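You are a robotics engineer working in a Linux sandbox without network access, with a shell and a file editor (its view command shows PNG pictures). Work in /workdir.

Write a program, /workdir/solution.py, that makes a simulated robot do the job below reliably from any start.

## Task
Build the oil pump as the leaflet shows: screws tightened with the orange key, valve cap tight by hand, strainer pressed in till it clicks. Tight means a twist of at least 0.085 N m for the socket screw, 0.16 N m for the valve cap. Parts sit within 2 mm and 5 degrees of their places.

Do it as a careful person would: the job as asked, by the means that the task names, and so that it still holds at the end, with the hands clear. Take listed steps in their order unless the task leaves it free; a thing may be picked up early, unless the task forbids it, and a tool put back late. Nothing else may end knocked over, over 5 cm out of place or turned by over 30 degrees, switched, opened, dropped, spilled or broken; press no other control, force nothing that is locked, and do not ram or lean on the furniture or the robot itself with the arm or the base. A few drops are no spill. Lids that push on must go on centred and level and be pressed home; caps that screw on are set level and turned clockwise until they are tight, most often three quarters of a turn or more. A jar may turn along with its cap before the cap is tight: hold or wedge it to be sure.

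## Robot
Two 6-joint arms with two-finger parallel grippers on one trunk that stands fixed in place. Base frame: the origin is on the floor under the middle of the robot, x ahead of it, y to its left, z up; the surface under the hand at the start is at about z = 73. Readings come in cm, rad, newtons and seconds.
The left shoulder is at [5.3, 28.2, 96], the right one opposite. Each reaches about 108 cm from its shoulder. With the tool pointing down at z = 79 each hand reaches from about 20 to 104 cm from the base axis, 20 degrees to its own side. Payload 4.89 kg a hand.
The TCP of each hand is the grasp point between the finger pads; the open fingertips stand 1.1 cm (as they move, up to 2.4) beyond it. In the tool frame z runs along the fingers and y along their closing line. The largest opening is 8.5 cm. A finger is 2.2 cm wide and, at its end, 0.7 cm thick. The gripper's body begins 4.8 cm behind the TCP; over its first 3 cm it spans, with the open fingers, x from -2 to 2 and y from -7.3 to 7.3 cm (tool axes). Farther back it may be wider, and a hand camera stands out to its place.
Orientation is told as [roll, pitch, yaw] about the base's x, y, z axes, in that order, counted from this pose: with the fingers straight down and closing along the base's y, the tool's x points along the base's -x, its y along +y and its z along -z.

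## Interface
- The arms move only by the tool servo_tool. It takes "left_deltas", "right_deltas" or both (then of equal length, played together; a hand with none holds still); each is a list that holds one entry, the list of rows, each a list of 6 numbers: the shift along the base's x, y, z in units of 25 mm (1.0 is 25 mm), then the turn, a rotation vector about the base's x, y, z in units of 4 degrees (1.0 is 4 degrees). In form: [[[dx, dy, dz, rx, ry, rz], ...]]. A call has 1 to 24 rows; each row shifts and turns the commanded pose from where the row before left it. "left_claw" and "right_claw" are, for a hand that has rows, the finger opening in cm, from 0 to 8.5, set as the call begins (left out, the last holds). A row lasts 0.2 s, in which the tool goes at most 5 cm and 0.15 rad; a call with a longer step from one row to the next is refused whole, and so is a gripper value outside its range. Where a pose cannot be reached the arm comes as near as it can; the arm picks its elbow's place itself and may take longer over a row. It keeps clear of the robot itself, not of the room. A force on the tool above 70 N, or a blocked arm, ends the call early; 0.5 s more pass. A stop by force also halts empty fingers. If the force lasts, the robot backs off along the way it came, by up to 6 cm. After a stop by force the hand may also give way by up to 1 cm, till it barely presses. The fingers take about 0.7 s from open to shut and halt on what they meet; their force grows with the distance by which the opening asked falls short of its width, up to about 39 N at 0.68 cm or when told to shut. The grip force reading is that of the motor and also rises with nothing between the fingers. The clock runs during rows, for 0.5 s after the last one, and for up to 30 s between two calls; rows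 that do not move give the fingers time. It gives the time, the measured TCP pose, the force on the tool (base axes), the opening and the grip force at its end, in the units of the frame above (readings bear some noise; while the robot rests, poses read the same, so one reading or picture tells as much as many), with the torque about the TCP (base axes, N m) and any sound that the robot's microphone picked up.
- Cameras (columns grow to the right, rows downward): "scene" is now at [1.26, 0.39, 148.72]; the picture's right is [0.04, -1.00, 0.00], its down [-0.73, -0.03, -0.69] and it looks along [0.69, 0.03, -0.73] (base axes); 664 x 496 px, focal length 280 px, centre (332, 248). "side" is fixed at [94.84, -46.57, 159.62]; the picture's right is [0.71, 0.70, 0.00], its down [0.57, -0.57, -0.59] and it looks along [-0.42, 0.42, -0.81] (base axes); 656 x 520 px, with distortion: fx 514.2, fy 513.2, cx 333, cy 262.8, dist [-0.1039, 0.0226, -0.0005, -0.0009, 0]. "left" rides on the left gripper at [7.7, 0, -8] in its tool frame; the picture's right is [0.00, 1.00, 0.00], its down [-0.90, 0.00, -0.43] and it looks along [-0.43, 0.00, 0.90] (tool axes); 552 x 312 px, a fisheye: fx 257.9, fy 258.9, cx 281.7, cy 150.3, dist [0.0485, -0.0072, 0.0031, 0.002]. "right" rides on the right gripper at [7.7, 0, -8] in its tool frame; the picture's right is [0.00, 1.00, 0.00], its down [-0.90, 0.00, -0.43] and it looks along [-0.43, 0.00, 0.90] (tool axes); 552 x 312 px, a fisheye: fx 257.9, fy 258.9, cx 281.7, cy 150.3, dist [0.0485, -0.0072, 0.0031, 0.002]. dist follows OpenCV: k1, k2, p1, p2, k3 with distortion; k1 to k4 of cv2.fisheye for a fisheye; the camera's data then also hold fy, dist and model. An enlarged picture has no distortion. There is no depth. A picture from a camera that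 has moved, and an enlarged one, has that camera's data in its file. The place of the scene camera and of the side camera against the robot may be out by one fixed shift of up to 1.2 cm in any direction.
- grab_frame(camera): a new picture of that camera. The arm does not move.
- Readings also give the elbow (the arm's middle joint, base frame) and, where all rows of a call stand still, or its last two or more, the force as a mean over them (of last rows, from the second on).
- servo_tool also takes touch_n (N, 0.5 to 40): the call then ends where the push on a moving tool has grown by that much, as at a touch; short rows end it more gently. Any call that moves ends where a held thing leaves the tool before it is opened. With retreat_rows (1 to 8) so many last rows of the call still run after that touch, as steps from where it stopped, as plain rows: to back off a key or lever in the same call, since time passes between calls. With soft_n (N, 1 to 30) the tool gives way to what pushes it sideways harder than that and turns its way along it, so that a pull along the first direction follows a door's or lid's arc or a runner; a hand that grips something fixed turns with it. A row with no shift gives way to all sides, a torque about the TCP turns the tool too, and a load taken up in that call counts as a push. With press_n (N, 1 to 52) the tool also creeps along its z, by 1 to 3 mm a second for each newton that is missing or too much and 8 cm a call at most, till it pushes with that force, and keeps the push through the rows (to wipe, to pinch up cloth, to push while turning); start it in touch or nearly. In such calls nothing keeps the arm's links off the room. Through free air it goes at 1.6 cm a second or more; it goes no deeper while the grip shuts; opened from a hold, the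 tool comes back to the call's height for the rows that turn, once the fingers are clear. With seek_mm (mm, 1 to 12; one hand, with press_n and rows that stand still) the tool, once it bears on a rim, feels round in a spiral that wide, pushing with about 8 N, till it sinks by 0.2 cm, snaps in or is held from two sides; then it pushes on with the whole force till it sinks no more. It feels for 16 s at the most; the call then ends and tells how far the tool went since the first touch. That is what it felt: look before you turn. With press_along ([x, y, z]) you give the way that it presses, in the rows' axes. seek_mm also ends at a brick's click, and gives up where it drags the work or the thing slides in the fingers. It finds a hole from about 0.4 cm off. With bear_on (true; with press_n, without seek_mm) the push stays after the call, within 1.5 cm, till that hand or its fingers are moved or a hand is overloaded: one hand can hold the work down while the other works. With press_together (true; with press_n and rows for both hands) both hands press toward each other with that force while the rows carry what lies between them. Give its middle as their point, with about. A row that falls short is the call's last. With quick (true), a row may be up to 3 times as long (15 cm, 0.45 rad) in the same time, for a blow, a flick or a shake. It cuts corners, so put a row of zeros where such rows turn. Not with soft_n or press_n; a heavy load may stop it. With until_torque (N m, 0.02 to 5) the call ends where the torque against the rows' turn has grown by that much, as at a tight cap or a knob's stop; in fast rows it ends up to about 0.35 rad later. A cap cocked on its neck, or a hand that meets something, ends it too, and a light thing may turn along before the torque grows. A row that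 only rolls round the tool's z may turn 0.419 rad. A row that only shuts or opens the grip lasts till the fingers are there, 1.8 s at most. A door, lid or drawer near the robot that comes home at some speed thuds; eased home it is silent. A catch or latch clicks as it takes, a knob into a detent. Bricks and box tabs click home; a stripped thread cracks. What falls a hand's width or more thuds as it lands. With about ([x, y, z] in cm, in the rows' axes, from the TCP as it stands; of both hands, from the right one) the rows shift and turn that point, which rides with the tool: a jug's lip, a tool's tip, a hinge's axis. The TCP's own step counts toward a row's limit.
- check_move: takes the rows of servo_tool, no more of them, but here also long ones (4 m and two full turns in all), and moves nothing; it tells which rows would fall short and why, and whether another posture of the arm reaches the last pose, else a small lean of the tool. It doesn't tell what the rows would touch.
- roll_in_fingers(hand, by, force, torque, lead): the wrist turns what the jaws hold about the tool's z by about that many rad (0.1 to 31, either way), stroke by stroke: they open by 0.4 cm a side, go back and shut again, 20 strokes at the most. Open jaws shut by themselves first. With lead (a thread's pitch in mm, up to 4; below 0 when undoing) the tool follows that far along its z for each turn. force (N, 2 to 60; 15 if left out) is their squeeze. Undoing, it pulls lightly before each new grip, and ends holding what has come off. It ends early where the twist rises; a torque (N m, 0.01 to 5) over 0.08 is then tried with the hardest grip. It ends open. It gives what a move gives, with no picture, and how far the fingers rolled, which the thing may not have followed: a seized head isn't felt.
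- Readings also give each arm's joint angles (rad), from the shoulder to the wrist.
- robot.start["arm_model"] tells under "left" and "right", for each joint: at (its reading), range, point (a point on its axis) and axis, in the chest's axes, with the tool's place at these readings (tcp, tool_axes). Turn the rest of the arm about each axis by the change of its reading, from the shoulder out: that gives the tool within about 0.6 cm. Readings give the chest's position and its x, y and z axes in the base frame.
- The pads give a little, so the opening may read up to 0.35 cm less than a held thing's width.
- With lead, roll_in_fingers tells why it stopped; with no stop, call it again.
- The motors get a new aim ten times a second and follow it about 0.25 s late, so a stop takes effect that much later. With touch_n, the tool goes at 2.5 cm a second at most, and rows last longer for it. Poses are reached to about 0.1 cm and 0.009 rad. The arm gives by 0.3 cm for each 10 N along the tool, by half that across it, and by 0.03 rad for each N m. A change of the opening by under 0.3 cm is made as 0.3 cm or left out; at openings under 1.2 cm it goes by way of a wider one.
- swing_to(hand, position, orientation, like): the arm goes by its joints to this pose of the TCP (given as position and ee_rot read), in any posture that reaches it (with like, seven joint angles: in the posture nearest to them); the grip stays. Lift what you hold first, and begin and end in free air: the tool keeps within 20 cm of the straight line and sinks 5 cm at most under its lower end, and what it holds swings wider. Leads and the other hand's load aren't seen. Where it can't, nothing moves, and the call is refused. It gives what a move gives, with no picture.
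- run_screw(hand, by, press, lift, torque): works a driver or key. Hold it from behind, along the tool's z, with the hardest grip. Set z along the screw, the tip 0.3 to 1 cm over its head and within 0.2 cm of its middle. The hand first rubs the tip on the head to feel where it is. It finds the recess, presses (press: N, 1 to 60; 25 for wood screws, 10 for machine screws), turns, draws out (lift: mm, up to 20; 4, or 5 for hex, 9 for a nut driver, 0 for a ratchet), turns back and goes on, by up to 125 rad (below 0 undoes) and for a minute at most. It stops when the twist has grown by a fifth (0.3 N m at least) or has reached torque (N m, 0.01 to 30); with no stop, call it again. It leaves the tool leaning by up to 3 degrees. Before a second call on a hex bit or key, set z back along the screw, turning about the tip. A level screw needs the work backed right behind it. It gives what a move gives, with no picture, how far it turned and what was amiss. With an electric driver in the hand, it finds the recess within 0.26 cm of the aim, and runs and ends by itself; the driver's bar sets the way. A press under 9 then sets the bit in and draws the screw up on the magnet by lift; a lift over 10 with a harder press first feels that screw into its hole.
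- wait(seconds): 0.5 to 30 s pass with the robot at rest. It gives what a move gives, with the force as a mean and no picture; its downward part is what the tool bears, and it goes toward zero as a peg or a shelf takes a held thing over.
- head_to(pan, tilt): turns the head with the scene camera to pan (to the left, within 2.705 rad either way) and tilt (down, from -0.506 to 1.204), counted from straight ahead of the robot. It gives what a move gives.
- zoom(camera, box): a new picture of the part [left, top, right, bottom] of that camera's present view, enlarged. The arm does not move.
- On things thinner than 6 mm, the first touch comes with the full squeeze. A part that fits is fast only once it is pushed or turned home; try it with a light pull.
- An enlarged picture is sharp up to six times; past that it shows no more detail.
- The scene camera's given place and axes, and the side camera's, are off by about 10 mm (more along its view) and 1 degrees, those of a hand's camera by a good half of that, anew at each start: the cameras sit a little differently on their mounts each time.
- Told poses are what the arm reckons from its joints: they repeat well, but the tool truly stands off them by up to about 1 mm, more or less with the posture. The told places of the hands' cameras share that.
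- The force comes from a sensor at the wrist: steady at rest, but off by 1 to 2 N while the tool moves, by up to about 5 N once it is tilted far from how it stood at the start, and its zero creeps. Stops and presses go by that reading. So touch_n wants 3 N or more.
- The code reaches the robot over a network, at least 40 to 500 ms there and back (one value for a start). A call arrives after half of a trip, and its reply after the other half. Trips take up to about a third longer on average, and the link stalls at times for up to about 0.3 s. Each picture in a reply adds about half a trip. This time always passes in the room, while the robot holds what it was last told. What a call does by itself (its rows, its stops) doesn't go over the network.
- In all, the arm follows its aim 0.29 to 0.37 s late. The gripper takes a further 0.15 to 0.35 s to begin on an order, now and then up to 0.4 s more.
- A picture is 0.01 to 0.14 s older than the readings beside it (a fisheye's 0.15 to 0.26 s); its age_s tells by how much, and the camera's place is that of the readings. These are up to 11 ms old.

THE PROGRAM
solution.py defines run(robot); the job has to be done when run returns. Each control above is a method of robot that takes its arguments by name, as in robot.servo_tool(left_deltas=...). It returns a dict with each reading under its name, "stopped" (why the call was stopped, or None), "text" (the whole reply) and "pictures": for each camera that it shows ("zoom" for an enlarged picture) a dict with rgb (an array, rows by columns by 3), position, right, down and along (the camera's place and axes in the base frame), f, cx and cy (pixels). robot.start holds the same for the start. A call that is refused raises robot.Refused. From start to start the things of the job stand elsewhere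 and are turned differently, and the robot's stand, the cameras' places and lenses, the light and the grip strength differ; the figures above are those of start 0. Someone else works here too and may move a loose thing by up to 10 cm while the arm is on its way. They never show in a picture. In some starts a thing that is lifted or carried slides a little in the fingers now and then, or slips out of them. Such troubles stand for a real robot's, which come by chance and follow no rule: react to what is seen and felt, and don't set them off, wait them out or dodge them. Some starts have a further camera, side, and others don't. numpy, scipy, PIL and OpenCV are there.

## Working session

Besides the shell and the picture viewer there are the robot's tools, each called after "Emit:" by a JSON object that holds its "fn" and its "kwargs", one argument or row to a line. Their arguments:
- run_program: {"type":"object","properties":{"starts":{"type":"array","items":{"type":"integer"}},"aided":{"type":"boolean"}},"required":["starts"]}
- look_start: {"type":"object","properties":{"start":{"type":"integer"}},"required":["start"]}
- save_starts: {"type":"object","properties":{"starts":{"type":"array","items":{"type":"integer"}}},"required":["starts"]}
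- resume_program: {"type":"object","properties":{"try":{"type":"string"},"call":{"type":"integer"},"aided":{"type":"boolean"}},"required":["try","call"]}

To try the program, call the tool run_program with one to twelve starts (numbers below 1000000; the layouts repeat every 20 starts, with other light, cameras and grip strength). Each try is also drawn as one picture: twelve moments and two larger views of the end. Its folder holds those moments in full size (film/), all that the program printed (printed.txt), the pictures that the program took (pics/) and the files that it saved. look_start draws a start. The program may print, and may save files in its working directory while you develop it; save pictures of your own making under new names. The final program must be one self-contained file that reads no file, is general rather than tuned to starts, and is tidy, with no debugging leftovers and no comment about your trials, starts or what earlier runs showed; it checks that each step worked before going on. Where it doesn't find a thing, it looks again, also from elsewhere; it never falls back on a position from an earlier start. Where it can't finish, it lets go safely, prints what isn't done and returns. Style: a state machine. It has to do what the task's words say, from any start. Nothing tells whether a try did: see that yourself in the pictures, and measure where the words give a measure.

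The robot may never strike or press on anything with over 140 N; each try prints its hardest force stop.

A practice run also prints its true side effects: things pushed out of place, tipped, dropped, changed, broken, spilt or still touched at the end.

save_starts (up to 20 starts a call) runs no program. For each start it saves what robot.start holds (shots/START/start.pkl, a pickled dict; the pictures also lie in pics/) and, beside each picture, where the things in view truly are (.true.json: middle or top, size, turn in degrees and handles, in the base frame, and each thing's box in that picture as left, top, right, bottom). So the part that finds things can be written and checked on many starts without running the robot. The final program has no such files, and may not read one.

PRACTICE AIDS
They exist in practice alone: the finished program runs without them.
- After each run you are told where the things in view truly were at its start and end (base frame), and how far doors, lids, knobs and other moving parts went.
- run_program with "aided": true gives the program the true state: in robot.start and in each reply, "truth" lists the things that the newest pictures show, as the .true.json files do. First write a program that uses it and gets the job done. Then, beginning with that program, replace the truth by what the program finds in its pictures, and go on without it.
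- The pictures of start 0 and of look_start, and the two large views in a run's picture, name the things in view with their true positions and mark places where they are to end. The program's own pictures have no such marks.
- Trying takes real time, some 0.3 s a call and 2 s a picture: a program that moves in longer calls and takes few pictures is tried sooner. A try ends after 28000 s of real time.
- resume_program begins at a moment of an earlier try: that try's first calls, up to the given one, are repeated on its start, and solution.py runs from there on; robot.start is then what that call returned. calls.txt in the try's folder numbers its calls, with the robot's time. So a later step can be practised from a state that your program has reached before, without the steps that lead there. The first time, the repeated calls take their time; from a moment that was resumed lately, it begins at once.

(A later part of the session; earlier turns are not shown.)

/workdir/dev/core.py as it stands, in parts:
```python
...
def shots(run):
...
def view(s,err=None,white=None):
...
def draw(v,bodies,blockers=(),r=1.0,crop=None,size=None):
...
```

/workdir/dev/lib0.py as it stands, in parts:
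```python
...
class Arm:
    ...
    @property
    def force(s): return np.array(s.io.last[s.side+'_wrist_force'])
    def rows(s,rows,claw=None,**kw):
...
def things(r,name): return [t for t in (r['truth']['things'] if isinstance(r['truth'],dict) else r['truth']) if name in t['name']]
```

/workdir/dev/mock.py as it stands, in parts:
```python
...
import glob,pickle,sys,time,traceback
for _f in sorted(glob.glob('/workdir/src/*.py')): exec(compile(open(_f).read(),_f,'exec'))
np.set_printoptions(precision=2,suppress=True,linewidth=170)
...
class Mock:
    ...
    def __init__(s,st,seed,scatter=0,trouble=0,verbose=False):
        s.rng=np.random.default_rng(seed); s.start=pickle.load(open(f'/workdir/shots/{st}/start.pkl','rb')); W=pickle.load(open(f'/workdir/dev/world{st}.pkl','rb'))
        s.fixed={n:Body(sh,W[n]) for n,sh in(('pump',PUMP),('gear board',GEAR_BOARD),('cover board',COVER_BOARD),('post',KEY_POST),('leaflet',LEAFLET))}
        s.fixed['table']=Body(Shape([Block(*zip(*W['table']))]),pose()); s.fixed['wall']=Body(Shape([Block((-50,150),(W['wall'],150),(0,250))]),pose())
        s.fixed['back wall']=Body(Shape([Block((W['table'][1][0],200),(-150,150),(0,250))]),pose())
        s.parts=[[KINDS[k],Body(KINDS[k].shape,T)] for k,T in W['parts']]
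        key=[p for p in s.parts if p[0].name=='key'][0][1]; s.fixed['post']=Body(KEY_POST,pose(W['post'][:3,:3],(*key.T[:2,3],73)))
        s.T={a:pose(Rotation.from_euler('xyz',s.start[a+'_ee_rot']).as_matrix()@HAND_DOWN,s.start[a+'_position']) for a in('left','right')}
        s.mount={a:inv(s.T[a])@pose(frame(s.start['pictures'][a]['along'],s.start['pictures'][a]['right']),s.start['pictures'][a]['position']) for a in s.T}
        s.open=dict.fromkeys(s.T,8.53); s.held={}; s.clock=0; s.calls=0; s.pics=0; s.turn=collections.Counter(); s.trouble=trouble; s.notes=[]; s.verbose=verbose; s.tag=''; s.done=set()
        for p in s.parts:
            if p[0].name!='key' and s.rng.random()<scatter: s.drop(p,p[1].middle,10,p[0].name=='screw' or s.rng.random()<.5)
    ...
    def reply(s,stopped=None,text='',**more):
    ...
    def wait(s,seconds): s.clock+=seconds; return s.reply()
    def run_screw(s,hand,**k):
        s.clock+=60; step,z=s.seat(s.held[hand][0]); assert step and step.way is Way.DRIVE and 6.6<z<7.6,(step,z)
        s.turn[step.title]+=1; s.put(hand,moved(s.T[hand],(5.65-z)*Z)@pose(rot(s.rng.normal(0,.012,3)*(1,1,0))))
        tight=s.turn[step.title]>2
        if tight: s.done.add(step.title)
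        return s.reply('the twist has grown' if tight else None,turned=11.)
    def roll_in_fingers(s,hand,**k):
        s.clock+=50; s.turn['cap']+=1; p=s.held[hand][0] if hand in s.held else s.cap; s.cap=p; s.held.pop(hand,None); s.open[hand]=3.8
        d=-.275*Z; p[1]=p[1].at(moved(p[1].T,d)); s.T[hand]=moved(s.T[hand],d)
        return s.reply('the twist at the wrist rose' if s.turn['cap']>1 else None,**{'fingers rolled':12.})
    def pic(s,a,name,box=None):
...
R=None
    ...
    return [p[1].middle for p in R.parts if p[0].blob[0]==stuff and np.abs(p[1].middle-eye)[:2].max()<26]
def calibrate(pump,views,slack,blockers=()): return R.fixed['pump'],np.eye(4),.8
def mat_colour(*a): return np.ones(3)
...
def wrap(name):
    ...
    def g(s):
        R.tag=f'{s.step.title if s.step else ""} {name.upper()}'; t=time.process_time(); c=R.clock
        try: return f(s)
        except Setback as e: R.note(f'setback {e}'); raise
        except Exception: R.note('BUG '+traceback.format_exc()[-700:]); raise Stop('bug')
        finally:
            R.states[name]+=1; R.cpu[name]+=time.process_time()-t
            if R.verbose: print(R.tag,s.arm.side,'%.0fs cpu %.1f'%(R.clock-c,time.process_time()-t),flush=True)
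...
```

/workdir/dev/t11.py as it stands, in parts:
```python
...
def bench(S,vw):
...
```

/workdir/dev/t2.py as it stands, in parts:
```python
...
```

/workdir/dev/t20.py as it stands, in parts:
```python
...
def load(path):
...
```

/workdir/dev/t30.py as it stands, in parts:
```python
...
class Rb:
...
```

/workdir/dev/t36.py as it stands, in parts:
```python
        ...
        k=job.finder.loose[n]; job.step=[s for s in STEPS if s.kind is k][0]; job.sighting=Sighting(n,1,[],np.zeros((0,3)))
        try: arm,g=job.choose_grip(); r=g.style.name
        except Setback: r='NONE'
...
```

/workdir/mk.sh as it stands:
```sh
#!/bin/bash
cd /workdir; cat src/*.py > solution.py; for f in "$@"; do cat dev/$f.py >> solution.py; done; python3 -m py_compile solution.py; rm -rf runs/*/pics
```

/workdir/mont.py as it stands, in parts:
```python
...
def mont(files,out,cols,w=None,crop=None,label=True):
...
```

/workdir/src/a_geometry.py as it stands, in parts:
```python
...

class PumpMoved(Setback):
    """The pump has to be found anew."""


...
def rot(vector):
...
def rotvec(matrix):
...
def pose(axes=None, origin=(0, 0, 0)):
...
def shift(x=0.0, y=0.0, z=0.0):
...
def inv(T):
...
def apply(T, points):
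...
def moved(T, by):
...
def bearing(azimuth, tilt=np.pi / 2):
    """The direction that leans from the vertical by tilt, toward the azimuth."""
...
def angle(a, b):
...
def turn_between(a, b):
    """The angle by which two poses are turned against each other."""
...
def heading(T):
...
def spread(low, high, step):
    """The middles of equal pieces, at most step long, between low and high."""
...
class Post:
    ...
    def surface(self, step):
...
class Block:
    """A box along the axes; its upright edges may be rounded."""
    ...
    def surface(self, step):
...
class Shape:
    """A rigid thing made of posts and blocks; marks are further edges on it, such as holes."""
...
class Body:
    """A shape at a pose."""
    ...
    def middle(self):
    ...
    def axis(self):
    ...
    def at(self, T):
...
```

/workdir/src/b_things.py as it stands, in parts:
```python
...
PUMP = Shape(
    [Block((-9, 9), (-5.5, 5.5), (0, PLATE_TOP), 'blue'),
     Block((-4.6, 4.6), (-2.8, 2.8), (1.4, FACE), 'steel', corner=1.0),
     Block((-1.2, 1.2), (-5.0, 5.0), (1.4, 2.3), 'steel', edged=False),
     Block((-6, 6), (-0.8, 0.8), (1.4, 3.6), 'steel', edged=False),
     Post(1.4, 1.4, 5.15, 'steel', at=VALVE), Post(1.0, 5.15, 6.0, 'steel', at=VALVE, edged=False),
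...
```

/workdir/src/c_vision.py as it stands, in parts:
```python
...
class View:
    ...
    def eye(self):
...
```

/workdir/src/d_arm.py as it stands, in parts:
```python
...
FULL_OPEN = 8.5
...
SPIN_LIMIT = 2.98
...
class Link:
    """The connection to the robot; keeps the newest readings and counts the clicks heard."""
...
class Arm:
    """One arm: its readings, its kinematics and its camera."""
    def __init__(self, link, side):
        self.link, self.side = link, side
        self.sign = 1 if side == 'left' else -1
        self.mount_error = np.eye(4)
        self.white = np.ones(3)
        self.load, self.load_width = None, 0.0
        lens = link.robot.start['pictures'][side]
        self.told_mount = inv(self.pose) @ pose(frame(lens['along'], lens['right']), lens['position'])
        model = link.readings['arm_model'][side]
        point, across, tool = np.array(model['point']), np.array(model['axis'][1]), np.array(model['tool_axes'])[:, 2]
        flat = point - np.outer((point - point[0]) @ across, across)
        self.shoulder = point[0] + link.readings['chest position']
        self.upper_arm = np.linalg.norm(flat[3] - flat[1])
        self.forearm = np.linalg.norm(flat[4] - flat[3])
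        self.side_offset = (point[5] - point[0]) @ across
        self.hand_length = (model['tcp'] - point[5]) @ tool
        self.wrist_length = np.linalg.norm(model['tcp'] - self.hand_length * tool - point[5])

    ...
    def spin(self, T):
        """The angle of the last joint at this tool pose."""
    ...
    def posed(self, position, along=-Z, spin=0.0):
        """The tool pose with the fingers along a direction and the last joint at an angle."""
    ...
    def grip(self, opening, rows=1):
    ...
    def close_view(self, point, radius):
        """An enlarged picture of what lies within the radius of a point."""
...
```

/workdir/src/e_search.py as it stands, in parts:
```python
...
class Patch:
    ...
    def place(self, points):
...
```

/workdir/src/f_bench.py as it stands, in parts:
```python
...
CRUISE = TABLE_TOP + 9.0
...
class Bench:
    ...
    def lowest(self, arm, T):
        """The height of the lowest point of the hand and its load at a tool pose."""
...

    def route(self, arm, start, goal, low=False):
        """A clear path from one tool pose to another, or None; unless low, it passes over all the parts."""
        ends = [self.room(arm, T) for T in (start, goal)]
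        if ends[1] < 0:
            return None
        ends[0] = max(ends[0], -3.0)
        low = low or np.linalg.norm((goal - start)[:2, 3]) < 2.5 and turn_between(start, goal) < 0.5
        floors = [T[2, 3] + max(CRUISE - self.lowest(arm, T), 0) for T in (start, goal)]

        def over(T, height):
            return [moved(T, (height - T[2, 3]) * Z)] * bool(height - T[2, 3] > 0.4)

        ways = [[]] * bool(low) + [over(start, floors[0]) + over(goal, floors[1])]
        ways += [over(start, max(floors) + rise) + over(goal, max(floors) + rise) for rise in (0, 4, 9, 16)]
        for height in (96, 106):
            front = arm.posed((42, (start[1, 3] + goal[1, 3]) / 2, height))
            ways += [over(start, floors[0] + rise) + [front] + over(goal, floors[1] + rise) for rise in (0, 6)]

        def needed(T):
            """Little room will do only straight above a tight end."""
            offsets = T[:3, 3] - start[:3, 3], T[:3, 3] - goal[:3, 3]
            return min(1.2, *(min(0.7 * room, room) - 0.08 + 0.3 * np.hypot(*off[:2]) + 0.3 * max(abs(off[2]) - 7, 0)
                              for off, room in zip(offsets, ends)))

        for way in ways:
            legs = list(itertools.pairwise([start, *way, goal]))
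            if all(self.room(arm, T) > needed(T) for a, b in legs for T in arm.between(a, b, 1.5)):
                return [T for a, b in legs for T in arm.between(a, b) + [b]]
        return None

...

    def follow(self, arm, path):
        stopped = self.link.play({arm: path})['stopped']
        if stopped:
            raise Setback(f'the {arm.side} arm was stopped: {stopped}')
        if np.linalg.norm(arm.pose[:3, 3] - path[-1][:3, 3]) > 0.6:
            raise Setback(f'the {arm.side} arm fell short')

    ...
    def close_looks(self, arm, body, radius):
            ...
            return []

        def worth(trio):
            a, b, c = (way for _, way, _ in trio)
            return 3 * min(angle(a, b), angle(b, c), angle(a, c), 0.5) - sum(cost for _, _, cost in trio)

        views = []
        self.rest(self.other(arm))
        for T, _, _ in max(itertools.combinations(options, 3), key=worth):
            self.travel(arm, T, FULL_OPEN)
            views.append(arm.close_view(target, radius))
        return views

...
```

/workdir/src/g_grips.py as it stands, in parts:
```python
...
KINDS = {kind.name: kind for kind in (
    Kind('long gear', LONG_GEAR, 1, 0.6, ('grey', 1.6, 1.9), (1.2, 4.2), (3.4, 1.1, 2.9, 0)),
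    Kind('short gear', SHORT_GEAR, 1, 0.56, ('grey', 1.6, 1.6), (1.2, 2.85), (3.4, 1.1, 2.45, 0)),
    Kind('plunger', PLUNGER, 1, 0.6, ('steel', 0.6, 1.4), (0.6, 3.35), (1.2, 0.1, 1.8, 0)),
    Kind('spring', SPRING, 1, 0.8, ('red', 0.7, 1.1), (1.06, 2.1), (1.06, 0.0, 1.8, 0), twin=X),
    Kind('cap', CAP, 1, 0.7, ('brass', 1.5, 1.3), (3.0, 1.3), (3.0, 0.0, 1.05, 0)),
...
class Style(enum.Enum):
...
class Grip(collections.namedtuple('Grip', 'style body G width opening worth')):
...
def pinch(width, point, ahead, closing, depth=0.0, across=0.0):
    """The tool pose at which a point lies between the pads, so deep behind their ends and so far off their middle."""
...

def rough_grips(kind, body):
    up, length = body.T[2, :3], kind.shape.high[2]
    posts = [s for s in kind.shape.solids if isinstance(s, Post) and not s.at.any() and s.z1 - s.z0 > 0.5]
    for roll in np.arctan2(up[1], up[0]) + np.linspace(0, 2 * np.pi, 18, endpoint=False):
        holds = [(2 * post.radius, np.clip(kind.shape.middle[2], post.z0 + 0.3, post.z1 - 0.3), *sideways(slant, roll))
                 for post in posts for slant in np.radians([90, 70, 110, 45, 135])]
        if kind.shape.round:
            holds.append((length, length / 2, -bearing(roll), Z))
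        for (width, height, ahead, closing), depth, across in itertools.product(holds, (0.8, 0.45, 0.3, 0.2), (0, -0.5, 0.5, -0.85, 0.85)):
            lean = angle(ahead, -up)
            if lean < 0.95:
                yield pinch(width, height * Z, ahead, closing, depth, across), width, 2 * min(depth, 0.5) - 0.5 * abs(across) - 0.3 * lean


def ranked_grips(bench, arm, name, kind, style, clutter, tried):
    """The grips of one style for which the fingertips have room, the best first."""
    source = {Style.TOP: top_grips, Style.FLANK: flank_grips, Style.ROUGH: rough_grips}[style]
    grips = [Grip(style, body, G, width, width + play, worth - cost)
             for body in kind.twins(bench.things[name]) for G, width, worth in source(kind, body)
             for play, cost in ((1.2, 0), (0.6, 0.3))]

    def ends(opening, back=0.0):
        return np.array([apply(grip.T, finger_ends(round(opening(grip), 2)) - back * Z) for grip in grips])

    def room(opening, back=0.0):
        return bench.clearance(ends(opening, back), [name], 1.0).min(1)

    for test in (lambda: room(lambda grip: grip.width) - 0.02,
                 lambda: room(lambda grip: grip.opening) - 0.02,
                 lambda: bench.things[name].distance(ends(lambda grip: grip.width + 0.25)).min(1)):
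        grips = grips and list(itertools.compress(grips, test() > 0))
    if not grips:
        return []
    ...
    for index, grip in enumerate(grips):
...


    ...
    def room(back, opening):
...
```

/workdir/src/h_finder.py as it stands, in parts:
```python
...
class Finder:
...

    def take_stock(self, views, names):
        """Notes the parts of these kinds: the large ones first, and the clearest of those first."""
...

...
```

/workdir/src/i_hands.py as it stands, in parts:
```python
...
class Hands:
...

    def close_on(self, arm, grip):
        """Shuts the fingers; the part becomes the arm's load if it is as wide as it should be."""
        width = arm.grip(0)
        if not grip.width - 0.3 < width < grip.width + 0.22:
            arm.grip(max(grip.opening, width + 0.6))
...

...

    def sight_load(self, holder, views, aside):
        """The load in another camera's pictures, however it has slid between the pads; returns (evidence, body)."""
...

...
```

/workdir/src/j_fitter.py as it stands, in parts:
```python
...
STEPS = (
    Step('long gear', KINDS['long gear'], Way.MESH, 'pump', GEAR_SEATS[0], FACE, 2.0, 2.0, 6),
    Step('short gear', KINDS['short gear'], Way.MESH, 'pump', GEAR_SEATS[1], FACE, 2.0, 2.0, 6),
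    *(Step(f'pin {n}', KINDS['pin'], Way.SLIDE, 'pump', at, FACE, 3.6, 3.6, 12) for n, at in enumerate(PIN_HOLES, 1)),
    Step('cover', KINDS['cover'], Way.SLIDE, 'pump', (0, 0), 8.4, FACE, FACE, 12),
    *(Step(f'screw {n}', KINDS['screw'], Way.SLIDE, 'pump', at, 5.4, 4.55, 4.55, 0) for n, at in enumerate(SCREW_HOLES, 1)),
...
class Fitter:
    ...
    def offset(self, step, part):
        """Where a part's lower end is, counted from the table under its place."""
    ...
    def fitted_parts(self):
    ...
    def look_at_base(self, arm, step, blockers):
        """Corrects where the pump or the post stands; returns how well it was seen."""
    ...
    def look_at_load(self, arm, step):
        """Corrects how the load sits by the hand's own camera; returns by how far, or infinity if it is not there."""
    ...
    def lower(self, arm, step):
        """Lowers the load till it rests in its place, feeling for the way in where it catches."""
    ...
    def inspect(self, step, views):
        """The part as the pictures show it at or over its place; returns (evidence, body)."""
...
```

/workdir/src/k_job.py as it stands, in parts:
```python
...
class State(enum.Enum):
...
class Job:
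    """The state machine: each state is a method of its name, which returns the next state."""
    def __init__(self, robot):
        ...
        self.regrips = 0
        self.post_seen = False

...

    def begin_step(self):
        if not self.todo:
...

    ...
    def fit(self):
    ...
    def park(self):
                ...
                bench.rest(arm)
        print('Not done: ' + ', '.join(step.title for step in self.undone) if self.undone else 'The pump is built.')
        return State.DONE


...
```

View /workdir/v/a.png

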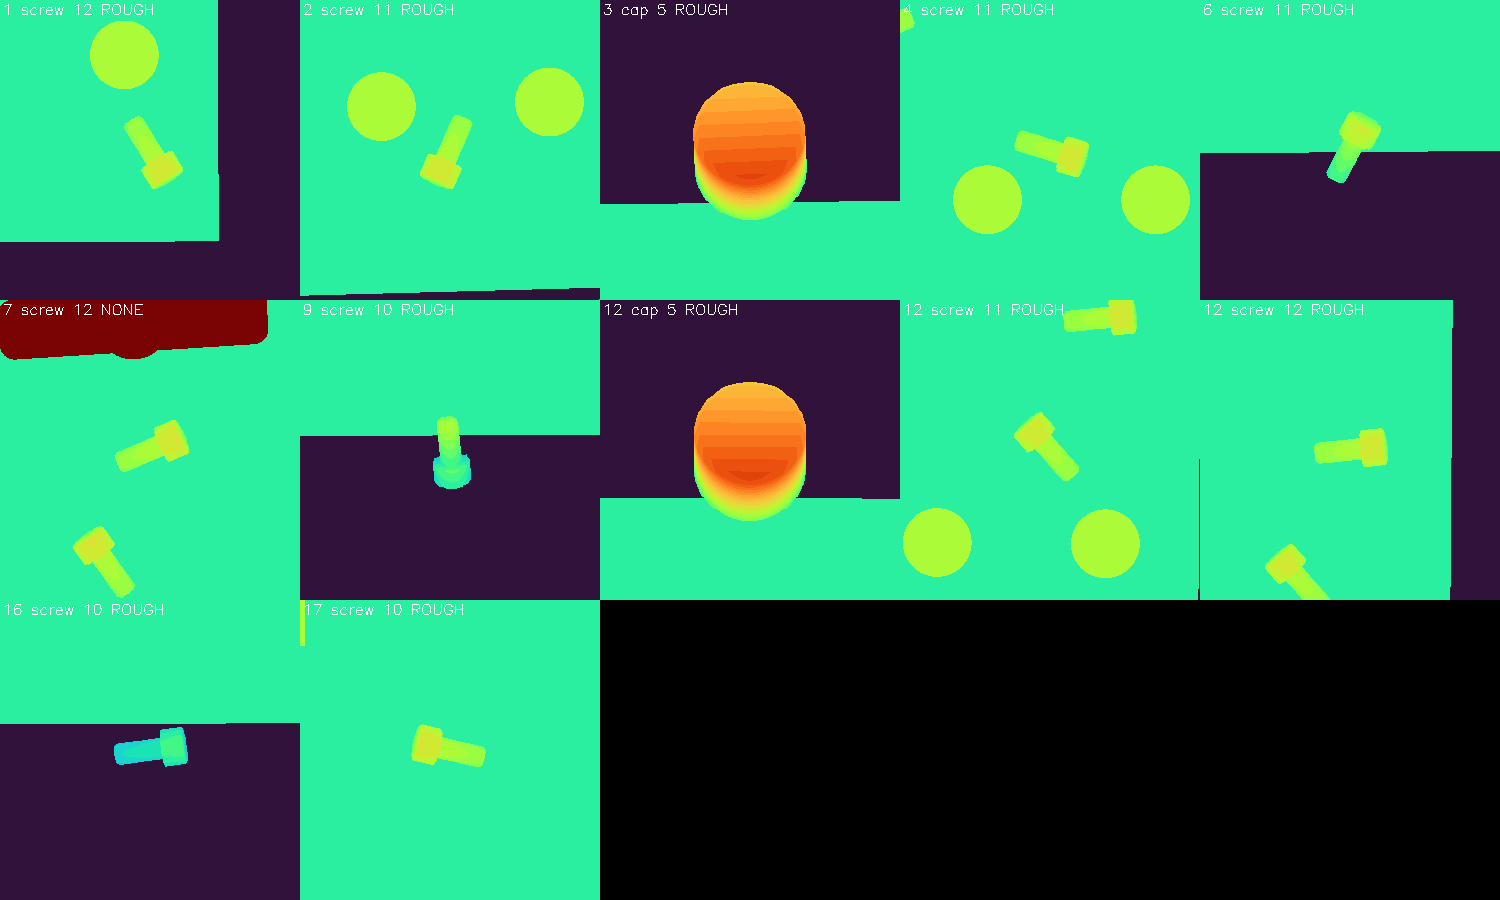

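```bash
cd /workdir/dev && python3 - <<'E'
def sub(f,old,new):
    p='/workdir/src/'+f; s=open(p).read(); assert s.count(old)==1,(f,old,s.count(old)); open(p,'w').write(s.replace(old,new))
def between(f,a,b,new):
    p='/workdir/src/'+f; s=open(p).read(); i=s.index(a); j=s.index(b,i); open(p,'w').write(s[:i]+new+s[j:])
open('ed.py','w').write('''def sub(f,old,new):
    p='/workdir/src/'+f; s=open(p).read(); assert s.count(old)==1,(f,old,s.count(old)); open(p,'w').write(s.replace(old,new))
def between(f,a,b,new):
    p='/workdir/src/'+f; s=open(p).read(); i=s.index(a); j=s.index(b,i) if b else len(s); open(p,'w').write(s[:i]+new+s[j:])
''')
between('g_grips.py','def rough_grips','def ranked_grips','''def rough_grips(kind, body):
    points = apply(body.T, kind.shape.surface(0.2)) - body.middle
    flat = np.arctan2(body.axis[1], body.axis[0]) if kind.shape.round else heading(body.T)
    for turn in np.linspace(0, np.pi, 12, endpoint=False):
        closing = bearing(flat + turn)
        low, high = (points @ closing).min(), (points @ closing).max()
        if high - low < FULL_OPEN - 1.2:
            for lean, depth, across in itertools.product((0, -0.3, 0.3, -0.6, 0.6, -0.85, 0.85), (0.8, 0.45, 0.3, 0.15),
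                                                         (0, -0.5, 0.5, -0.85, 0.85)):
                T = pinch(high - low, body.middle + closing * (low + high) / 2, rot(lean * closing) @ -Z, closing, depth, across)
                askew = abs(np.sin(2 * turn)) + 0.3 * abs(np.cos(turn))
                yield inv(body.T) @ T, high - low, 2 * min(depth, 0.5) - 0.5 * abs(across) - 0.3 * abs(lean) - 0.6 * askew


''')
sub('a_geometry.py','''class PumpMoved(Setback):''','''class NoWay(Setback):
    """An arm cannot get to where it should."""


class PumpMoved(Setback):''')
between('f_bench.py','    def route(self','    def follow','''    def exits(self, arm, end):
        """Clear ways, as lists of poses, from a tool pose up to where the hand passes over all the parts."""
        least = max(self.room(arm, end), -3.0)
        least = min(0.7 * least, least, 1.2) - 0.08
        for back, aside in ((0, 0), (5, 0), (10, 0), (0, 3), (0, 7), (4, 4), (16, 0)):
            for azimuth in spread(0, 2 * np.pi, 0.8) if aside else [0]:
                out = moved(end @ shift(z=-back), aside * bearing(azimuth))
                way = [out] * bool(back or aside)
                rise = CRUISE - self.lowest(arm, out)
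                while rise < 26 and self.room(arm, moved(out, max(rise, 0) * Z)) < 1.25:
                    rise = max(rise, 0) + 2
                way += [moved(out, rise * Z)] * bool(rise > 0)
                if rise < 26 and self.clear(arm, [end, *way], least):
                    yield way

    def clear(self, arm, corners, least):
        """Whether the arm keeps so much room along the straight lines between tool poses."""
        return all(self.room(arm, T) > least for a, b in itertools.pairwise(corners) for T in arm.between(a, b, 1.5))

    def ways(self, arm, start, goal, low):
        """Clear ways between two tool poses, by their corners; unless low, they pass over all the parts."""
        least = min(self.room(arm, start), self.room(arm, goal))
        near = np.linalg.norm((goal - start)[:2, 3]) < 2.5 and turn_between(start, goal) < 0.5
        if (low or near) and self.clear(arm, [start, goal], min(0.7 * least, least, 1.2) - 0.08):
            yield [start, goal]
        outs, ins = ([way for way in itertools.islice(self.exits(arm, end), 2)] for end in (start, goal))
        for out, into in itertools.product(outs, ins):
            a, b = [start, *out][-1], [goal, *into][-1]
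            top = max(a[2, 3], b[2, 3])
            detours = [[]] + [[moved(T, (top + rise - T[2, 3]) * Z) for T in (a, b)] for rise in (0, 4, 9, 16)]
            for height, rise in itertools.product((96, 106), (0, 6)):
                front = arm.posed((42, (start[1, 3] + goal[1, 3]) / 2, height))
                detours.append([moved(a, rise * Z), front, moved(b, rise * Z)])
            detours += [[a @ shift(z=-first), b @ shift(z=-last)] for first, last in ((0, 8), (8, 0), (8, 8), (14, 14))]
            for detour in detours:
                if self.clear(arm, [a, *detour, b], 1.1):
                    yield [start, *out, *detour, *into[::-1], goal]

    def route(self, arm, start, goal, low=False):
        """A clear path from one tool pose to another, or None."""
        corners = self.room(arm, goal) >= 0 and next(self.ways(arm, start, goal, low), None)
        if not corners:
            return None
        legs = [(a, b) for a, b in itertools.pairwise(corners) if np.abs(a - b).max() > 1e-6]
        return [T for a, b in legs for T in arm.between(a, b) + [b]] or [goal]

    def travel(self, arm, goal, opening=None, low=False):
        """Takes the arm through free air to a tool pose."""
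        if opening is not None and abs(opening - arm.opening) > 0.25:
            self.set_opening(arm, opening)
        start = arm.pose
        if abs(arm.spin(start)) > SPIN_LIMIT - 0.03:
            self.follow(arm, arm.between(start, arm.posed(start[:3, 3], start[:3, 2], 0.94 * arm.spin(start))))
        path = self.route(arm, arm.pose, goal, low)
        if path is None:
            raise NoWay(f'the {arm.side} arm finds no clear way')
        self.follow(arm, path)

    def set_opening(self, arm, opening):
        """Opens or shuts the empty fingers, after rising to where they have room for it."""
        if min(self.room(arm, arm.pose, width) for width in (opening, (opening + arm.opening) / 2)) < 0.3:
            for way in itertools.islice(self.exits(arm, arm.pose), 1):
                path = [T for a, b in itertools.pairwise([arm.pose, *way]) for T in arm.between(a, b) + [b]]
                if path:
                    self.follow(arm, path)
        arm.grip(opening)

''')
sub('f_bench.py','''        for T, _, _ in max(itertools.combinations(options, 3), key=worth):
            self.travel(arm, T, FULL_OPEN)
            views.append(arm.close_view(target, radius))
        return views''','''        trio = max(itertools.combinations(options, 3), key=worth)
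        spares = sorted((option for option in options if all(option is not other for other in trio)), key=lambda option: option[2])
        for T, _, _ in [*trio, *spares[:5]]:
            if len(views) < 3:
                with contextlib.suppress(NoWay):
                    self.travel(arm, T, FULL_OPEN)
                    views.append(arm.close_view(target, radius))
        return views if len(views) > 1 else []''')
sub('i_hands.py','''        if not grip.width - 0.3 < width < grip.width + 0.22:''','''        least = 0.3 if grip.style is Style.ROUGH else grip.width - 0.3
        if not least < width < grip.width + 0.22:''')
E
export OMP_NUM_THREADS=1 OPENBLAS_NUM_THREADS=1; python3 t36.py;  (timeout 570 python3 mock.py 0 0 0 1 2 3 4 6 > o1.txt 2>&1 &) ; timeout 570 python3 mock.py 0 0 7 9 12 13 16 17 > o2.txt 2>&1; sleep 10; cat o1.txt o2.txt | cut -c1-200 | head -120
```

```text
0 key yaw 0
1 key yaw -0 screw 12:ROUGH
2 key yaw 0 screw 11:ROUGH
3 key yaw -0 cap 5:ROUGH
4 key yaw 0 screw 11:ROUGH
6 key yaw 0 screw 11:ROUGH
7 key yaw 0 screw 12:ROUGH
9 key yaw 0 screw 10:ROUGH
12 key yaw 0 cap 5:ROUGH screw 11:ROUGH screw 12:ROUGH
13 key yaw 0
16 key yaw -0 screw 10:ROUGH
17 key yaw -0 screw 10:ROUGH
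== 0 0 OK 1560s 585 calls 221 pics cpu 34 {'hand_over': 4, 'lay_down': 0, 'measure': 3, 'find': 13}
== 1 0 OK 1691s 639 calls 232 pics cpu 39 {'hand_over': 6, 'lay_down': 1, 'measure': 3, 'find': 14}
== 2 0 OK 1569s 593 calls 223 pics cpu 34 {'hand_over': 3, 'lay_down': 1, 'measure': 3, 'find': 14}
== 3 0 OK 1568s 594 calls 222 pics cpu 37 {'hand_over': 3, 'lay_down': 1, 'measure': 3, 'find': 14}
     plunger FIT: left ('hand', 'pump') touch x2
== 4 0 OK 1657s 627 calls 229 pics cpu 43 {'hand_over': 5, 'lay_down': 1, 'measure': 3, 'find': 14}
== 6 0 OK 1606s 609 calls 227 pics cpu 38 {'hand_over': 4, 'lay_down': 1, 'measure': 3, 'find': 14}
     plunger FIT: left ('hand', 'pump') touch x2
== 7 0 OK 1603s 610 calls 228 pics cpu 38 {'hand_over': 4, 'lay_down': 1, 'measure': 3, 'find': 14}
== 9 0 OK 1530s 575 calls 218 pics cpu 31 {'hand_over': 3, 'lay_down': 0, 'measure': 3, 'find': 13}
== 12 0 OK 1680s 647 calls 234 pics cpu 40 {'hand_over': 4, 'lay_down': 3, 'measure': 3, 'find': 16}
     screw 3 FIT: left ('hand', 'cover') touch x2
== 13 0 OK 1606s 607 calls 225 pics cpu 42 {'hand_over': 5, 'lay_down': 0, 'measure': 3, 'find': 13}
== 16 0 OK 1598s 605 calls 224 pics cpu 39 {'hand_over': 4, 'lay_down': 1, 'measure': 3, 'find': 14}
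     plunger FIT: left ('hand', 'pump') touch x2
== 17 0 OK 1703s 654 calls 238 pics cpu 44 {'hand_over': 7, 'lay_down': 1, 'measure': 3, 'find': 14}
```

```bash
cd /workdir/dev && df -h /workdir | tail -1; python3 - <<'E'
from core import *
for run in('010_start2','012_start2'):
    S=shots(run); print(run,[(s['call'],s['tag'],s['side'][0],round(s['opening'],1),round(s['pose'][2,3],1)) for s in S if s['call']>60 and s['pose'][2,3]<92 and np.hypot(s['pose'][0,3]-62.8,s['pose'][1,3]-4.4)<9])
E
ls ../runs/010_start2 ../runs/012_start2
```

```text
/dev/vda        252G  2.0G   80G   3% /
010_start2 [(102, 'short gear 0', 'r', 1.2, np.float64(84.0)), (103, 'short gear 0', 'r', 1.2, np.float64(84.0)), (105, 'short gear 0', 'r', 1.2, np.float64(83.6)), (106, 'short gear 0', 'r', 1.2, np.float64(83.6)), (110, 'short gear 0', 'r', 2.2, np.float64(85.1)), (126, 'pin 0', 'r', 0.8, np.float64(82.6)), (127, 'pin 0', 'r', 0.8, np.float64(82.6)), (129, 'pin 0', 'r', 0.8, np.float64(82.2)), (130, 'pin 0', 'r', 0.8, np.float64(82.2)), (135, 'pin 0', 'r', 1.8, np.float64(85.0)), (168, 'pin 1', 'l', 0.8, np.float64(82.6)), (169, 'pin 1', 'l', 0.8, np.float64(82.6)), (171, 'pin 1', 'l', 0.8, np.float64(82.2)), (172, 'pin 1', 'l', 0.8, np.float64(82.2)), (177, 'pin 1', 'l', 1.8, np.float64(85.3)), (194, 'cover 0', 'r', 5.6, np.float64(84.4)), (195, 'cover 0', 'r', 5.6, np.float64(84.4)), (197, 'cover 0', 'r', 5.6, np.float64(84.1)), (198, 'cover 0', 'r', 5.6, np.float64(84.1)), (203, 'cover 0', 'r', 6.6, np.float64(84.7)), (259, 'screw 0', 'l', 0.9, np.float64(83.5)), (260, 'screw 0', 'l', 0.9, np.float64(83.5)), (262, 'screw 0', 'l', 0.9, np.float64(83.0)), (263, 'screw 0', 'l', 0.9, np.float64(83.0)), (268, 'screw 0', 'l', 2.0, np.float64(86.6))]
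012_start2 [(287, 'key 0', 'r', 1.6, np.float64(90.9)), (331, 'plunger 0', 'l', 0.6, np.float64(85.9)), (332, 'plunger 0', 'l', 0.6, np.float64(85.9)), (334, 'plunger 0', 'l', 0.6, np.float64(85.4)), (335, 'plunger 0', 'l', 0.6, np.float64(85.4)), (339, 'plunger 0', 'l', 1.6, np.float64(86.5)), (355, 'spring 0', 'l', 1.1, np.float64(85.3)), (356, 'spring 0', 'l', 1.1, np.float64(85.3)), (358, 'spring 0', 'l', 1.1, np.float64(84.7)), (359, 'spring 0', 'l', 1.1, np.float64(84.7)), (363, 'spring 0', 'l', 2.1, np.float64(86.6)), (379, 'cap 0', 'l', 3.0, np.float64(85.0)), (380, 'cap 0', 'l', 3.0, np.float64(85.0)), (382, 'cap 0', 'l', 3.0, np.float64(84.6)), (383, 'cap 0', 'l', 3.0, np.float64(84.6)), (388, 'cap 0', 'l', 4.5, np.float64(82.1)), (390, 'cap 0', 'l', 4.5, np.float64(82.0)), (392, 'cap 0', 'l', 4.5, np.float64(82.0)), (395, 'cap 0', 'l', 4.0, np.float64(87.0)), (411, 'strainer 0', 'l', 4.2, np.float64(84.6)), (412, 'strainer 0', 'l', 4.2, np.float64(84.6)), (414, 'strainer 0', 'l', 4.2, np.float64(84.2)), (415, 'strainer 0', 'l', 4.2, np.float64(84.2)), (423, 'strainer 0', 'l', 5.2, np.float64(86.8))]
../runs/010_start2:
calls.txt
film
film.png
log.txt
printed.txt
replies.txt
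shots.pkl
snap_cover_0.pkl
snap_pin_0.pkl
snap_pin_1.pkl
snap_screw_0.pkl
snap_short_gear_0.pkl
solution.py

../runs/012_start2:
calls.txt
film
film.png
log.txt
printed.txt
replies.txt
shots.pkl
snap_cap_0.pkl
snap_cap_set.pkl
snap_key.pkl
snap_plunger_0.pkl
snap_spring_0.pkl
snap_strainer_0.pkl
snap_tight.pkl
solution.py
```

```bash
cd /workdir/dev && cat > t38.py <<'E'
from t30 import *
class U(pickle.Unpickler):
    def find_class(s,m,n): return globals().get(n,type(n,(),{})) if m=='<run_path>' else super().find_class(m,n)
d=U(open('/workdir/runs/010_start2/snap_screw_0.pkl','rb')).load()
r=Rb(); r.start=pickle.load(open('/workdir/shots/2/start.pkl','rb')); job=Job(r); b=job.bench; ft=job.fitter
S={s['call']:s for run in('010_start2','012_start2') for s in shots(run)}
white={a:x[1] for a,x in zip(('left','right'),d['arms'])}
b.place('pump',Body(PUMP,d['things']['pump'].T)); ims=[]
ST={s.title:s for s in STEPS}
def add(t): h=ft.place(ST[t],ST[t].home); b.fitted[t]=h.at(inv(b.things['pump'].T)@h.T); b.place('pump',b.things['pump'])
add('long gear')
for c,cb,cl,t in((110,102,103,'short gear'),(135,126,127,'pin 1'),(177,168,169,'pin 2'),(203,194,195,'cover'),(268,259,260,'screw 1'),(339,331,332,'plunger'),(363,355,356,'spring'),(395,379,380,'valve cap'),(423,411,412,'strainer')):
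    st=ST[t]; V=lambda c:view(S[c],white=white[S[c]['side']])
    v=V(c); e,x=ft.inspect(st,[v]); ims.append(draw(v,[x],[b.things['pump'],*ft.fitted_parts()],r=.7,crop=1.6,size=250))
    line='%-11s inspect %.2f'%(t,e)+str(ft.offset(st,x)-(0,0,st.home))
    arm=b.left if S[cl]['side']=='left' else b.right
    b.link.readings.update(S[cl]['readings']); arm.load=Body(st.kind.shape,S[cl]['load'])
    for k in (cb,cl):
        arm.close_view=lambda *a:V(k); old=b.things['pump']; L=arm.load
        ag=ft.look_at_base(arm,st,[arm.held]); line+=' | base %.2f %s'%(ag,(b.things['pump'].T-old.T)[:2,3].round(2)); b.place('pump',old)
    dd=ft.look_at_load(arm,st); line+=' load %.2f %.2f'%(dd,fit(arm.held,[V(cl)],.05,give=(1e-3,)*6)[1]); ims.append(draw(V(cl),[arm.held],r=.7,crop=1.6,size=250))
    print(line); add(t)
mont(ims,'../v/a.png',6)
E
export OMP_NUM_THREADS=1 OPENBLAS_NUM_THREADS=1; python3 t38.py
```

```text
short gear  inspect 1.09[-0.003 -0.013  0.189] | base 0.79 [ 0.1  -0.06] | base 0.83 [ 0.12 -0.05] load 0.02 0.67
pin 1       inspect 1.02[ 0.006 -0.024  0.056] | base 0.76 [ 0.11 -0.03] | base 0.80 [ 0.13 -0.  ] load 0.11 0.40
pin 2       inspect 0.85[-0.015 -0.034  0.145] | base 0.81 [ 0.07 -0.06] | base 0.86 [ 0.06 -0.08] load 0.04 0.62
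cover       inspect 1.29[ 0.012 -0.013 -0.027] | base 0.84 [ 0.12 -0.06] | base 0.84 [ 0.11 -0.05] load 0.08 0.73
screw 1     inspect 1.08[ 0.018 -0.005 -0.015] | base 0.74 [0.   0.07] | base 0.71 [-0.01  0.03] load 0.04 0.47
plunger     inspect 0.66[-0.001 -0.004  0.008] | base 0.71 [0.06 0.03] | base 0.76 [ 0.08 -0.  ] load 0.08 0.61
spring      inspect 1.11[-0.006 -0.    -0.085] | base 0.87 [ 0.03 -0.02] | base 0.82 [0.07 0.02] load 0.02 0.70
valve cap   inspect 1.03[-0.018 -0.021 -0.058] | base 0.73 [0.09 0.02] | base 0.77 [0.07 0.03] load 0.12 0.60
strainer    inspect 1.08[ 0.012 -0.027  0.014] | base 0.67 [ 0.06 -0.02] | base 0.77 [ 0.08 -0.05] load 0.08 0.66
```

View /workdir/v/a.png

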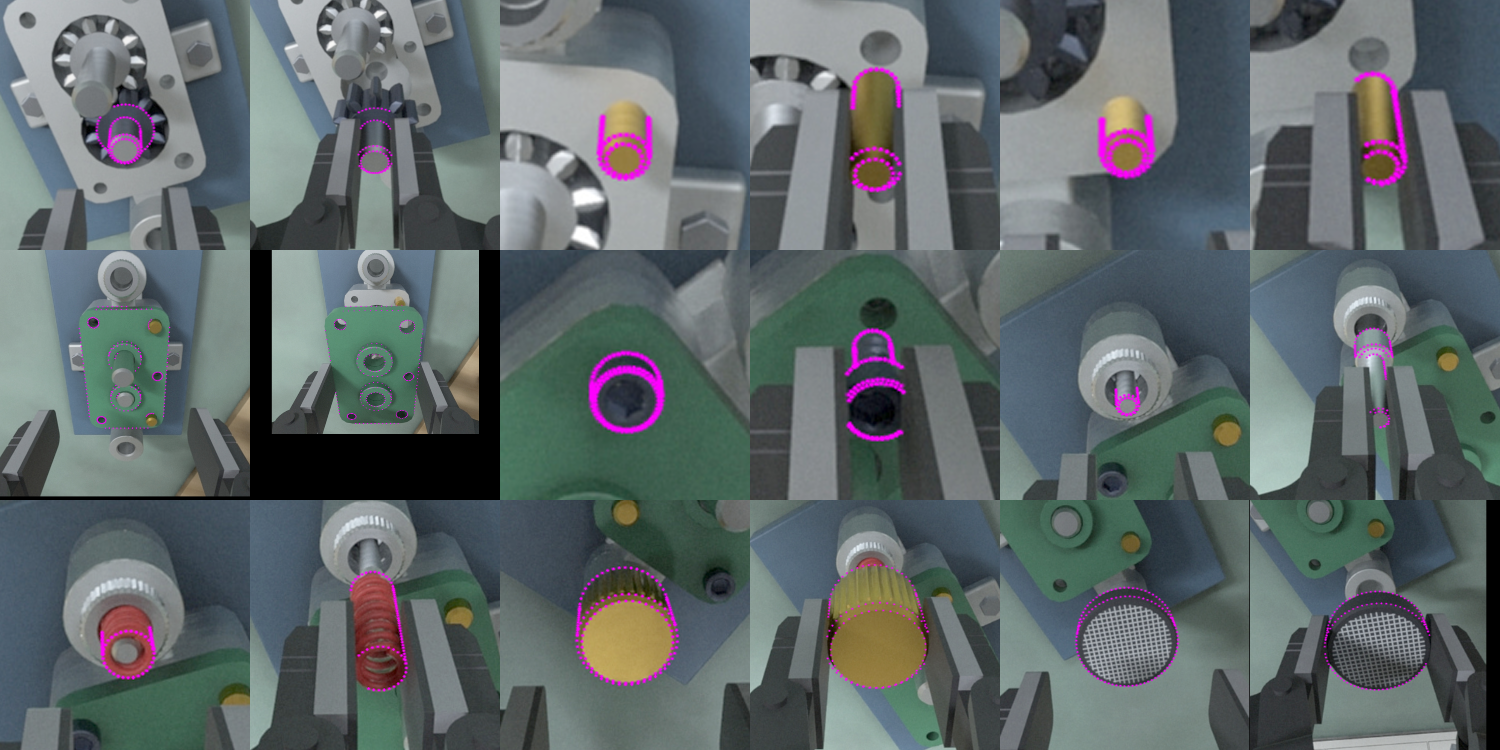

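```bash
cd /workdir/dev && cat > tail_log.py <<'E'


# ---- development only
import resource as _rs, pickle as _pk, time as _time, sys as _sys, traceback as _tb
np.set_printoptions(precision=2,suppress=True,linewidth=170)
_SHOTS=open('shots.pkl','wb'); _T0=_time.time(); _LIMIT=[6000]; _TAG=['']; _LOG=open('log.txt','w'); _N=[0]; _LINK=[None]; _RESUME=[None]; _UNTIL=[None]
def log(*a):
    print('[%d %.0f]'%(_N[0],_LINK[0].readings['clock'] if _LINK[0] else 0),*[('%.2f'%x if isinstance(x,float) else x) for x in a],file=_LOG,flush=True)
def print(*a,**k):
    import builtins
    if 'file' in k: return builtins.print(*a,**k)
    log('PRINT',*a)
    if a[0].startswith(('Not done','The pump is','Giving')): builtins.print(*a)
_pic=Arm.picture
def _picture(self,reply,name):
    p=reply['pictures'][name]
    d={k:v for k,v in p.items() if k!='rgb'}
    d.update(png=cv2.imencode('.jpg',p['rgb'][...,::-1],[cv2.IMWRITE_JPEG_QUALITY,97,cv2.IMWRITE_JPEG_SAMPLING_FACTOR,cv2.IMWRITE_JPEG_SAMPLING_FACTOR_444])[1],tag=_TAG[0],side=self.side,pose=self.pose,opening=self.opening,call=_N[0],white=self.white,
             truth=reply.get('truth'),mount_error=self.mount_error.copy(),clock=self.link.readings['clock'],load=self.load and self.load.T,
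             readings={k:v for k,v in self.link.readings.items() if k.startswith(('left_','right_'))})
    _pk.dump(d,_SHOTS); _SHOTS.flush()
    return _pic(self,reply,name)
Arm.picture=_picture
class _Guard(BaseException): pass
_call=Link.call
_CALLS=open('replies.txt','w')
def _c(self,control,**a):
    _LINK[0]=self
    if _time.time()-_T0>_LIMIT[0] or _rs.getrusage(0).ru_maxrss>420000: raise _Guard('guard')
    r=_call(self,control,**a); _N[0]+=1
    print('---',_N[0],_TAG[0],control,{k:(len(v[0]) if 'deltas' in k else v) for k,v in a.items()},'\n',r['text'],file=_CALLS,flush=True)
    ex=[l for l in r['text'].split('\n') if l.startswith(('heard','turned','fingers rolled','stopped'))or 'amiss' in l]
    if ex or control in('run_screw','roll_in_fingers') or 'press_n' in a:
        s=a.get('hand') or ('left' if 'left_deltas' in a else 'right')
        log('  <',control[:5],s[0],{k:v for k,v in a.items() if k in('touch_n','press_n','seek_mm')} or '',r[s+'_position'],r[s+'_wrist_force'],' / '.join(x.split(';')[0][:90] for x in ex).replace('the force on the tool changed by as much as was asked','touch'))
    return r
Link.call=_c
_SHAPES={k:v for k,v in list(globals().items()) if isinstance(v,Shape)}
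def _pack(b):
    n=[k for k,v in _SHAPES.items() if v is b.shape]
    return (n[0] if n else (b.shape.low,b.shape.high)),b.T
def _unpack(x): return Body(_SHAPES[x[0]] if isinstance(x[0],str) else Shape([Block(*zip(*x[0]))]),x[1])
def _state(j):
    b=j.bench
    return dict(things={k:_pack(v) for k,v in b.things.items()},fitted={k:_pack(v) for k,v in b.fitted.items()},loose={k:v.name for k,v in j.finder.loose.items()},
       arms=[(a.mount_error,a.white,a.load and _pack(a.load),a.load_width,a.told_mount) for a in b.arms],n=_N[0],readings={k:v for k,v in b.link.readings.items() if k not in('pictures','text')},
       todo=[s.title for s in j.todo],arm=j.arm.side,style=j.style.name,post_seen=j.post_seen,tag=_TAG[0])
_SNAPS=open('snaps.pkl','wb')
class _Wrap:
    def __init__(s,r,st): s._r=r; s.start={**r.start,**st}
    def __getattr__(s,n): return getattr(s._r,n)
def _restore(robot,run,call,fake=False):
    f=open(f'/workdir/runs/{run}/snaps.pkl','rb'); start=_pk.load(f); d=None
    with contextlib.suppress(EOFError):
        while d is None or d['n']<call: d=_pk.load(f)
    j=Job(_Wrap(robot,{**(d['readings'] if fake else {}),**start})); b=j.bench; _N[0]=d['n']; _LINK[0]=b.link
    b.things={k:_unpack(v) for k,v in d['things'].items()}; b.fitted={k:_unpack(v) for k,v in d['fitted'].items()}; j.finder.loose={k:KINDS[v] for k,v in d['loose'].items()}; j.finder.serial=itertools.count(100)
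    for a,x in zip(b.arms,d['arms']): a.mount_error,a.white,a.load,a.load_width,a.told_mount=x; a.load=a.load and _unpack(a.load)
    S={s.title:s for s in STEPS}; j.todo=collections.deque(S[t] for t in d['todo']); j.step=j.todo[0] if j.todo else None; j.arm=getattr(b,d['arm']); j.style=Style[d['style']]; j.post_seen=d['post_seen']
    return j,start,d['tag']
def _wrap_state(name):
    f=getattr(Job,name)
    def g(s):
        _TAG[0]=f'{s.step.title if s.step else ""} {name.upper()}'
        if name!='begin_step': log('##',_TAG[0],s.arm.side[0] if s.arm.load else '','cpu %.0f'%_time.process_time())
        elif s.todo and s.todo[0].title==_UNTIL[0]: raise _Guard('until')
        _pk.dump(_state(s),_SNAPS); _SNAPS.flush()
        try: return f(s)
        except Setback: raise
        except Exception: log('BUG',_tb.format_exc()[-900:]); raise
    setattr(Job,name,g)
for _s in State:
    if _s is not State.DONE: _wrap_state(_s.name.lower())
def _b(x): return 'None' if x is None else '%s ax%s'%(x.middle,x.axis)
def _d(a,b,R=np.eye(3)): return '%s %.0fdeg'%((a.T-b.T)[:3,3]@R,np.degrees(angle(a.axis,b.axis)))
def _after(cls,name,show):
    f=getattr(cls,name)
    def g(s,*a,**k):
        pre=show[0](s,*a) if isinstance(show,tuple) else None
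        r=f(s,*a,**k)
        try: log('  '+name,*(show[1](s,r,pre,*a) if isinstance(show,tuple) else show(s,r,*a)))
        except Exception as e: log('  '+name,'log error',repr(e))
        return r
    setattr(cls,name,g)
_after(Bench,'calibrate',lambda s,r,arm:(arm.side,r[:3,3],np.degrees(rotvec(r[:3,:3])),s.things['pump'].T[:3,3],np.degrees(heading(s.things['pump'].T))))
_after(Finder,'take_stock',lambda s,r,v,names:['%s%s'%(n,s.bench.things[n].middle.round(1)) for n,k in s.loose.items() if k.name in names])
_after(Finder,'spot',lambda s,r,k,*a:(k.name,['%.2f'%e for e,_ in r[:6]]))
_after(Finder,'examine',lambda s,r,n:(n,r and r.evidence,_b(s.bench.things[n]),r and len(r.clutter)))
_after(Job,'choose_grip',lambda s,r:(r[0].side,r[1].style.name,'w',r[1].width,'open',r[1].opening,'lean %.0f'%np.degrees(angle(r[1].T[:3,2],-Z)),'worth',float(r[1].worth)))
_after(Hands,'close_on',lambda s,r,arm,g:(arm.side,arm.load_width,'T',arm.load.T[:3,3],arm.load.axis))
_after(Hands,'sight_load',lambda s,r,h,*a:(r[0],r[1] and _d(r[1],h.held,h.pose[:3,:3])))
_after(Hands,'measure',lambda s,r,h:(h.load.T[:3,3],h.load.axis))
_after(Hands,'lay_down',lambda s,r,arm:(_b(r),))
_after(Fitter,'look_at_base',(lambda s,arm,st,*a:s.bench.things[st.base],lambda s,r,pre,arm,st,*a:(r,(s.bench.things[st.base].T-pre.T)[:2,3])))
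_after(Fitter,'look_at_load',(lambda s,arm,st:arm.load,lambda s,r,pre,arm,st:(float(r),_d(arm.load,pre))))
_after(Fitter,'lower',lambda s,r,arm,st:(s.offset(st,arm.held)-(0,0,st.rest),))
_after(Fitter,'inspect',lambda s,r,st,v:(len(v),r[0],r[1] and s.offset(st,r[1])-(0,0,st.home)))
def run(robot):
    try:
        if _RESUME[0]:
            job,start,tag=_restore(robot,*_RESUME[0][:2]); _pk.dump(start,_SNAPS)
            first=_RESUME[0][2] if len(_RESUME[0])>2 else tag.split()[-1]
            job.calibrate=lambda:(delattr(job,'calibrate'),State[first])[1]
        else:
            _pk.dump({k:robot.start[k] for k in('arm_model','pictures')},_SNAPS); job=Job(robot)
        job.run()
    except _Guard as e: log('GUARD',e); print('Not done: guard at',_TAG[0])
    log('peak MB',_rs.getrusage(0).ru_maxrss//1024,'cpu',_time.process_time(),'wall',_time.time()-_T0)
E
cat > mt.py <<'E'
import mock,os
os.makedirs('/tmp/mt',exist_ok=True); os.chdir('/tmp/mt')
exec(open('/workdir/dev/tail_log.py').read().replace("'\\n',r['text']","'\\n'").replace("r[s+'_wrist_force']","0"),mock.__dict__)
mock.R=mock.Mock(2,0); mock.R.states=mock.collections.Counter(); mock.R.cpu=mock.collections.Counter(); mock.run(mock.R)
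E
export OMP_NUM_THREADS=1 OPENBLAS_NUM_THREADS=1; python3 mt.py; grep -c . /tmp/mt/log.txt; grep -E "BUG|log error" /tmp/mt/log.txt | head; sed -n 12,40p /tmp/mt/log.txt | cut -c1-200; tail -3 /tmp/mt/log.txt; cd ..; ./mk.sh tail_log
```

```text
The pump is built.
314
[58 77]   spot strainer ['1.00']
[58 77]   spot plunger ['1.00']
[58 77]   spot spring ['1.00']
[58 77]   take_stock strainer 8[70.7 40.6 75.9] short gear 9[59.  31.2 76. ] long gear 10[63.2 43.5 76.2] cap 11[78.6 35.1 75.2] plunger 12[75.9 29.6 76.1] spring 13[79.6 30.  75.5]
[58 77] ## long gear FIND  cpu 2
[64 84]   examine long gear 10 1.00 [63.18 43.49 76.2 ] ax[ 0. -0.  1.] 0
[64 84] ## long gear PICK  cpu 3
[64 84]   choose_grip left TOP w 1.20 open 2.40 lean 0 worth 0.00
[70 95]   close_on left 1.20 T [ 0.   -0.    6.66] [ 0.  0. -1.]
[71 97] ## long gear OFFER l cpu 3
[73 102]   look_at_base 0.70 [-0.01 -0.  ]
[74 102]   look_at_load 0.01 [0. 0. 0.] 0deg
[76 105]   look_at_base 0.70 [0.03 0.02]
[77 106]   look_at_load 0.03 [ 0.    0.01 -0.03] 0deg
[78 107] ## long gear FIT l cpu 4
[81 114]   < servo l {'press_n': 6} [61.44490117000498, 3.834813138010345, 81.79704361030588] 0 
[81 114]   lower [0.   0.   0.14]
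[83 118] ## long gear CHECK  cpu 4
[84 118]   look_at_base 0.70 [-0.02 -0.02]
[85 119]   inspect 1 1.00 [ 0.02 -0.04  0.02]
[85 119] ## short gear FIND  cpu 4
[92 128]   examine short gear 9 1.00 [58.99 31.18 76.  ] ax[ 0. -0.  1.] 0
[92 128] ## short gear PICK  cpu 4
[92 128]   choose_grip left TOP w 1.20 open 2.40 lean 0 worth 0.00
[98 138]   close_on left 1.20 T [-0.   -0.    5.31] [ 0.  0. -1.]
[99 141] ## short gear OFFER l cpu 4
[101 144]   look_at_base 0.70 [ 0. -0.]
[102 145]   look_at_load 0.03 [ 0.01 -0.   -0.03] 0deg
[104 148]   look_at_base 0.70 [-0.01  0.04]
[592 1566] ## strainer PARK  cpu 32
[593 1569] PRINT The pump is built.
[593 1569] peak MB 138 cpu 32.13 wall 31.85
```

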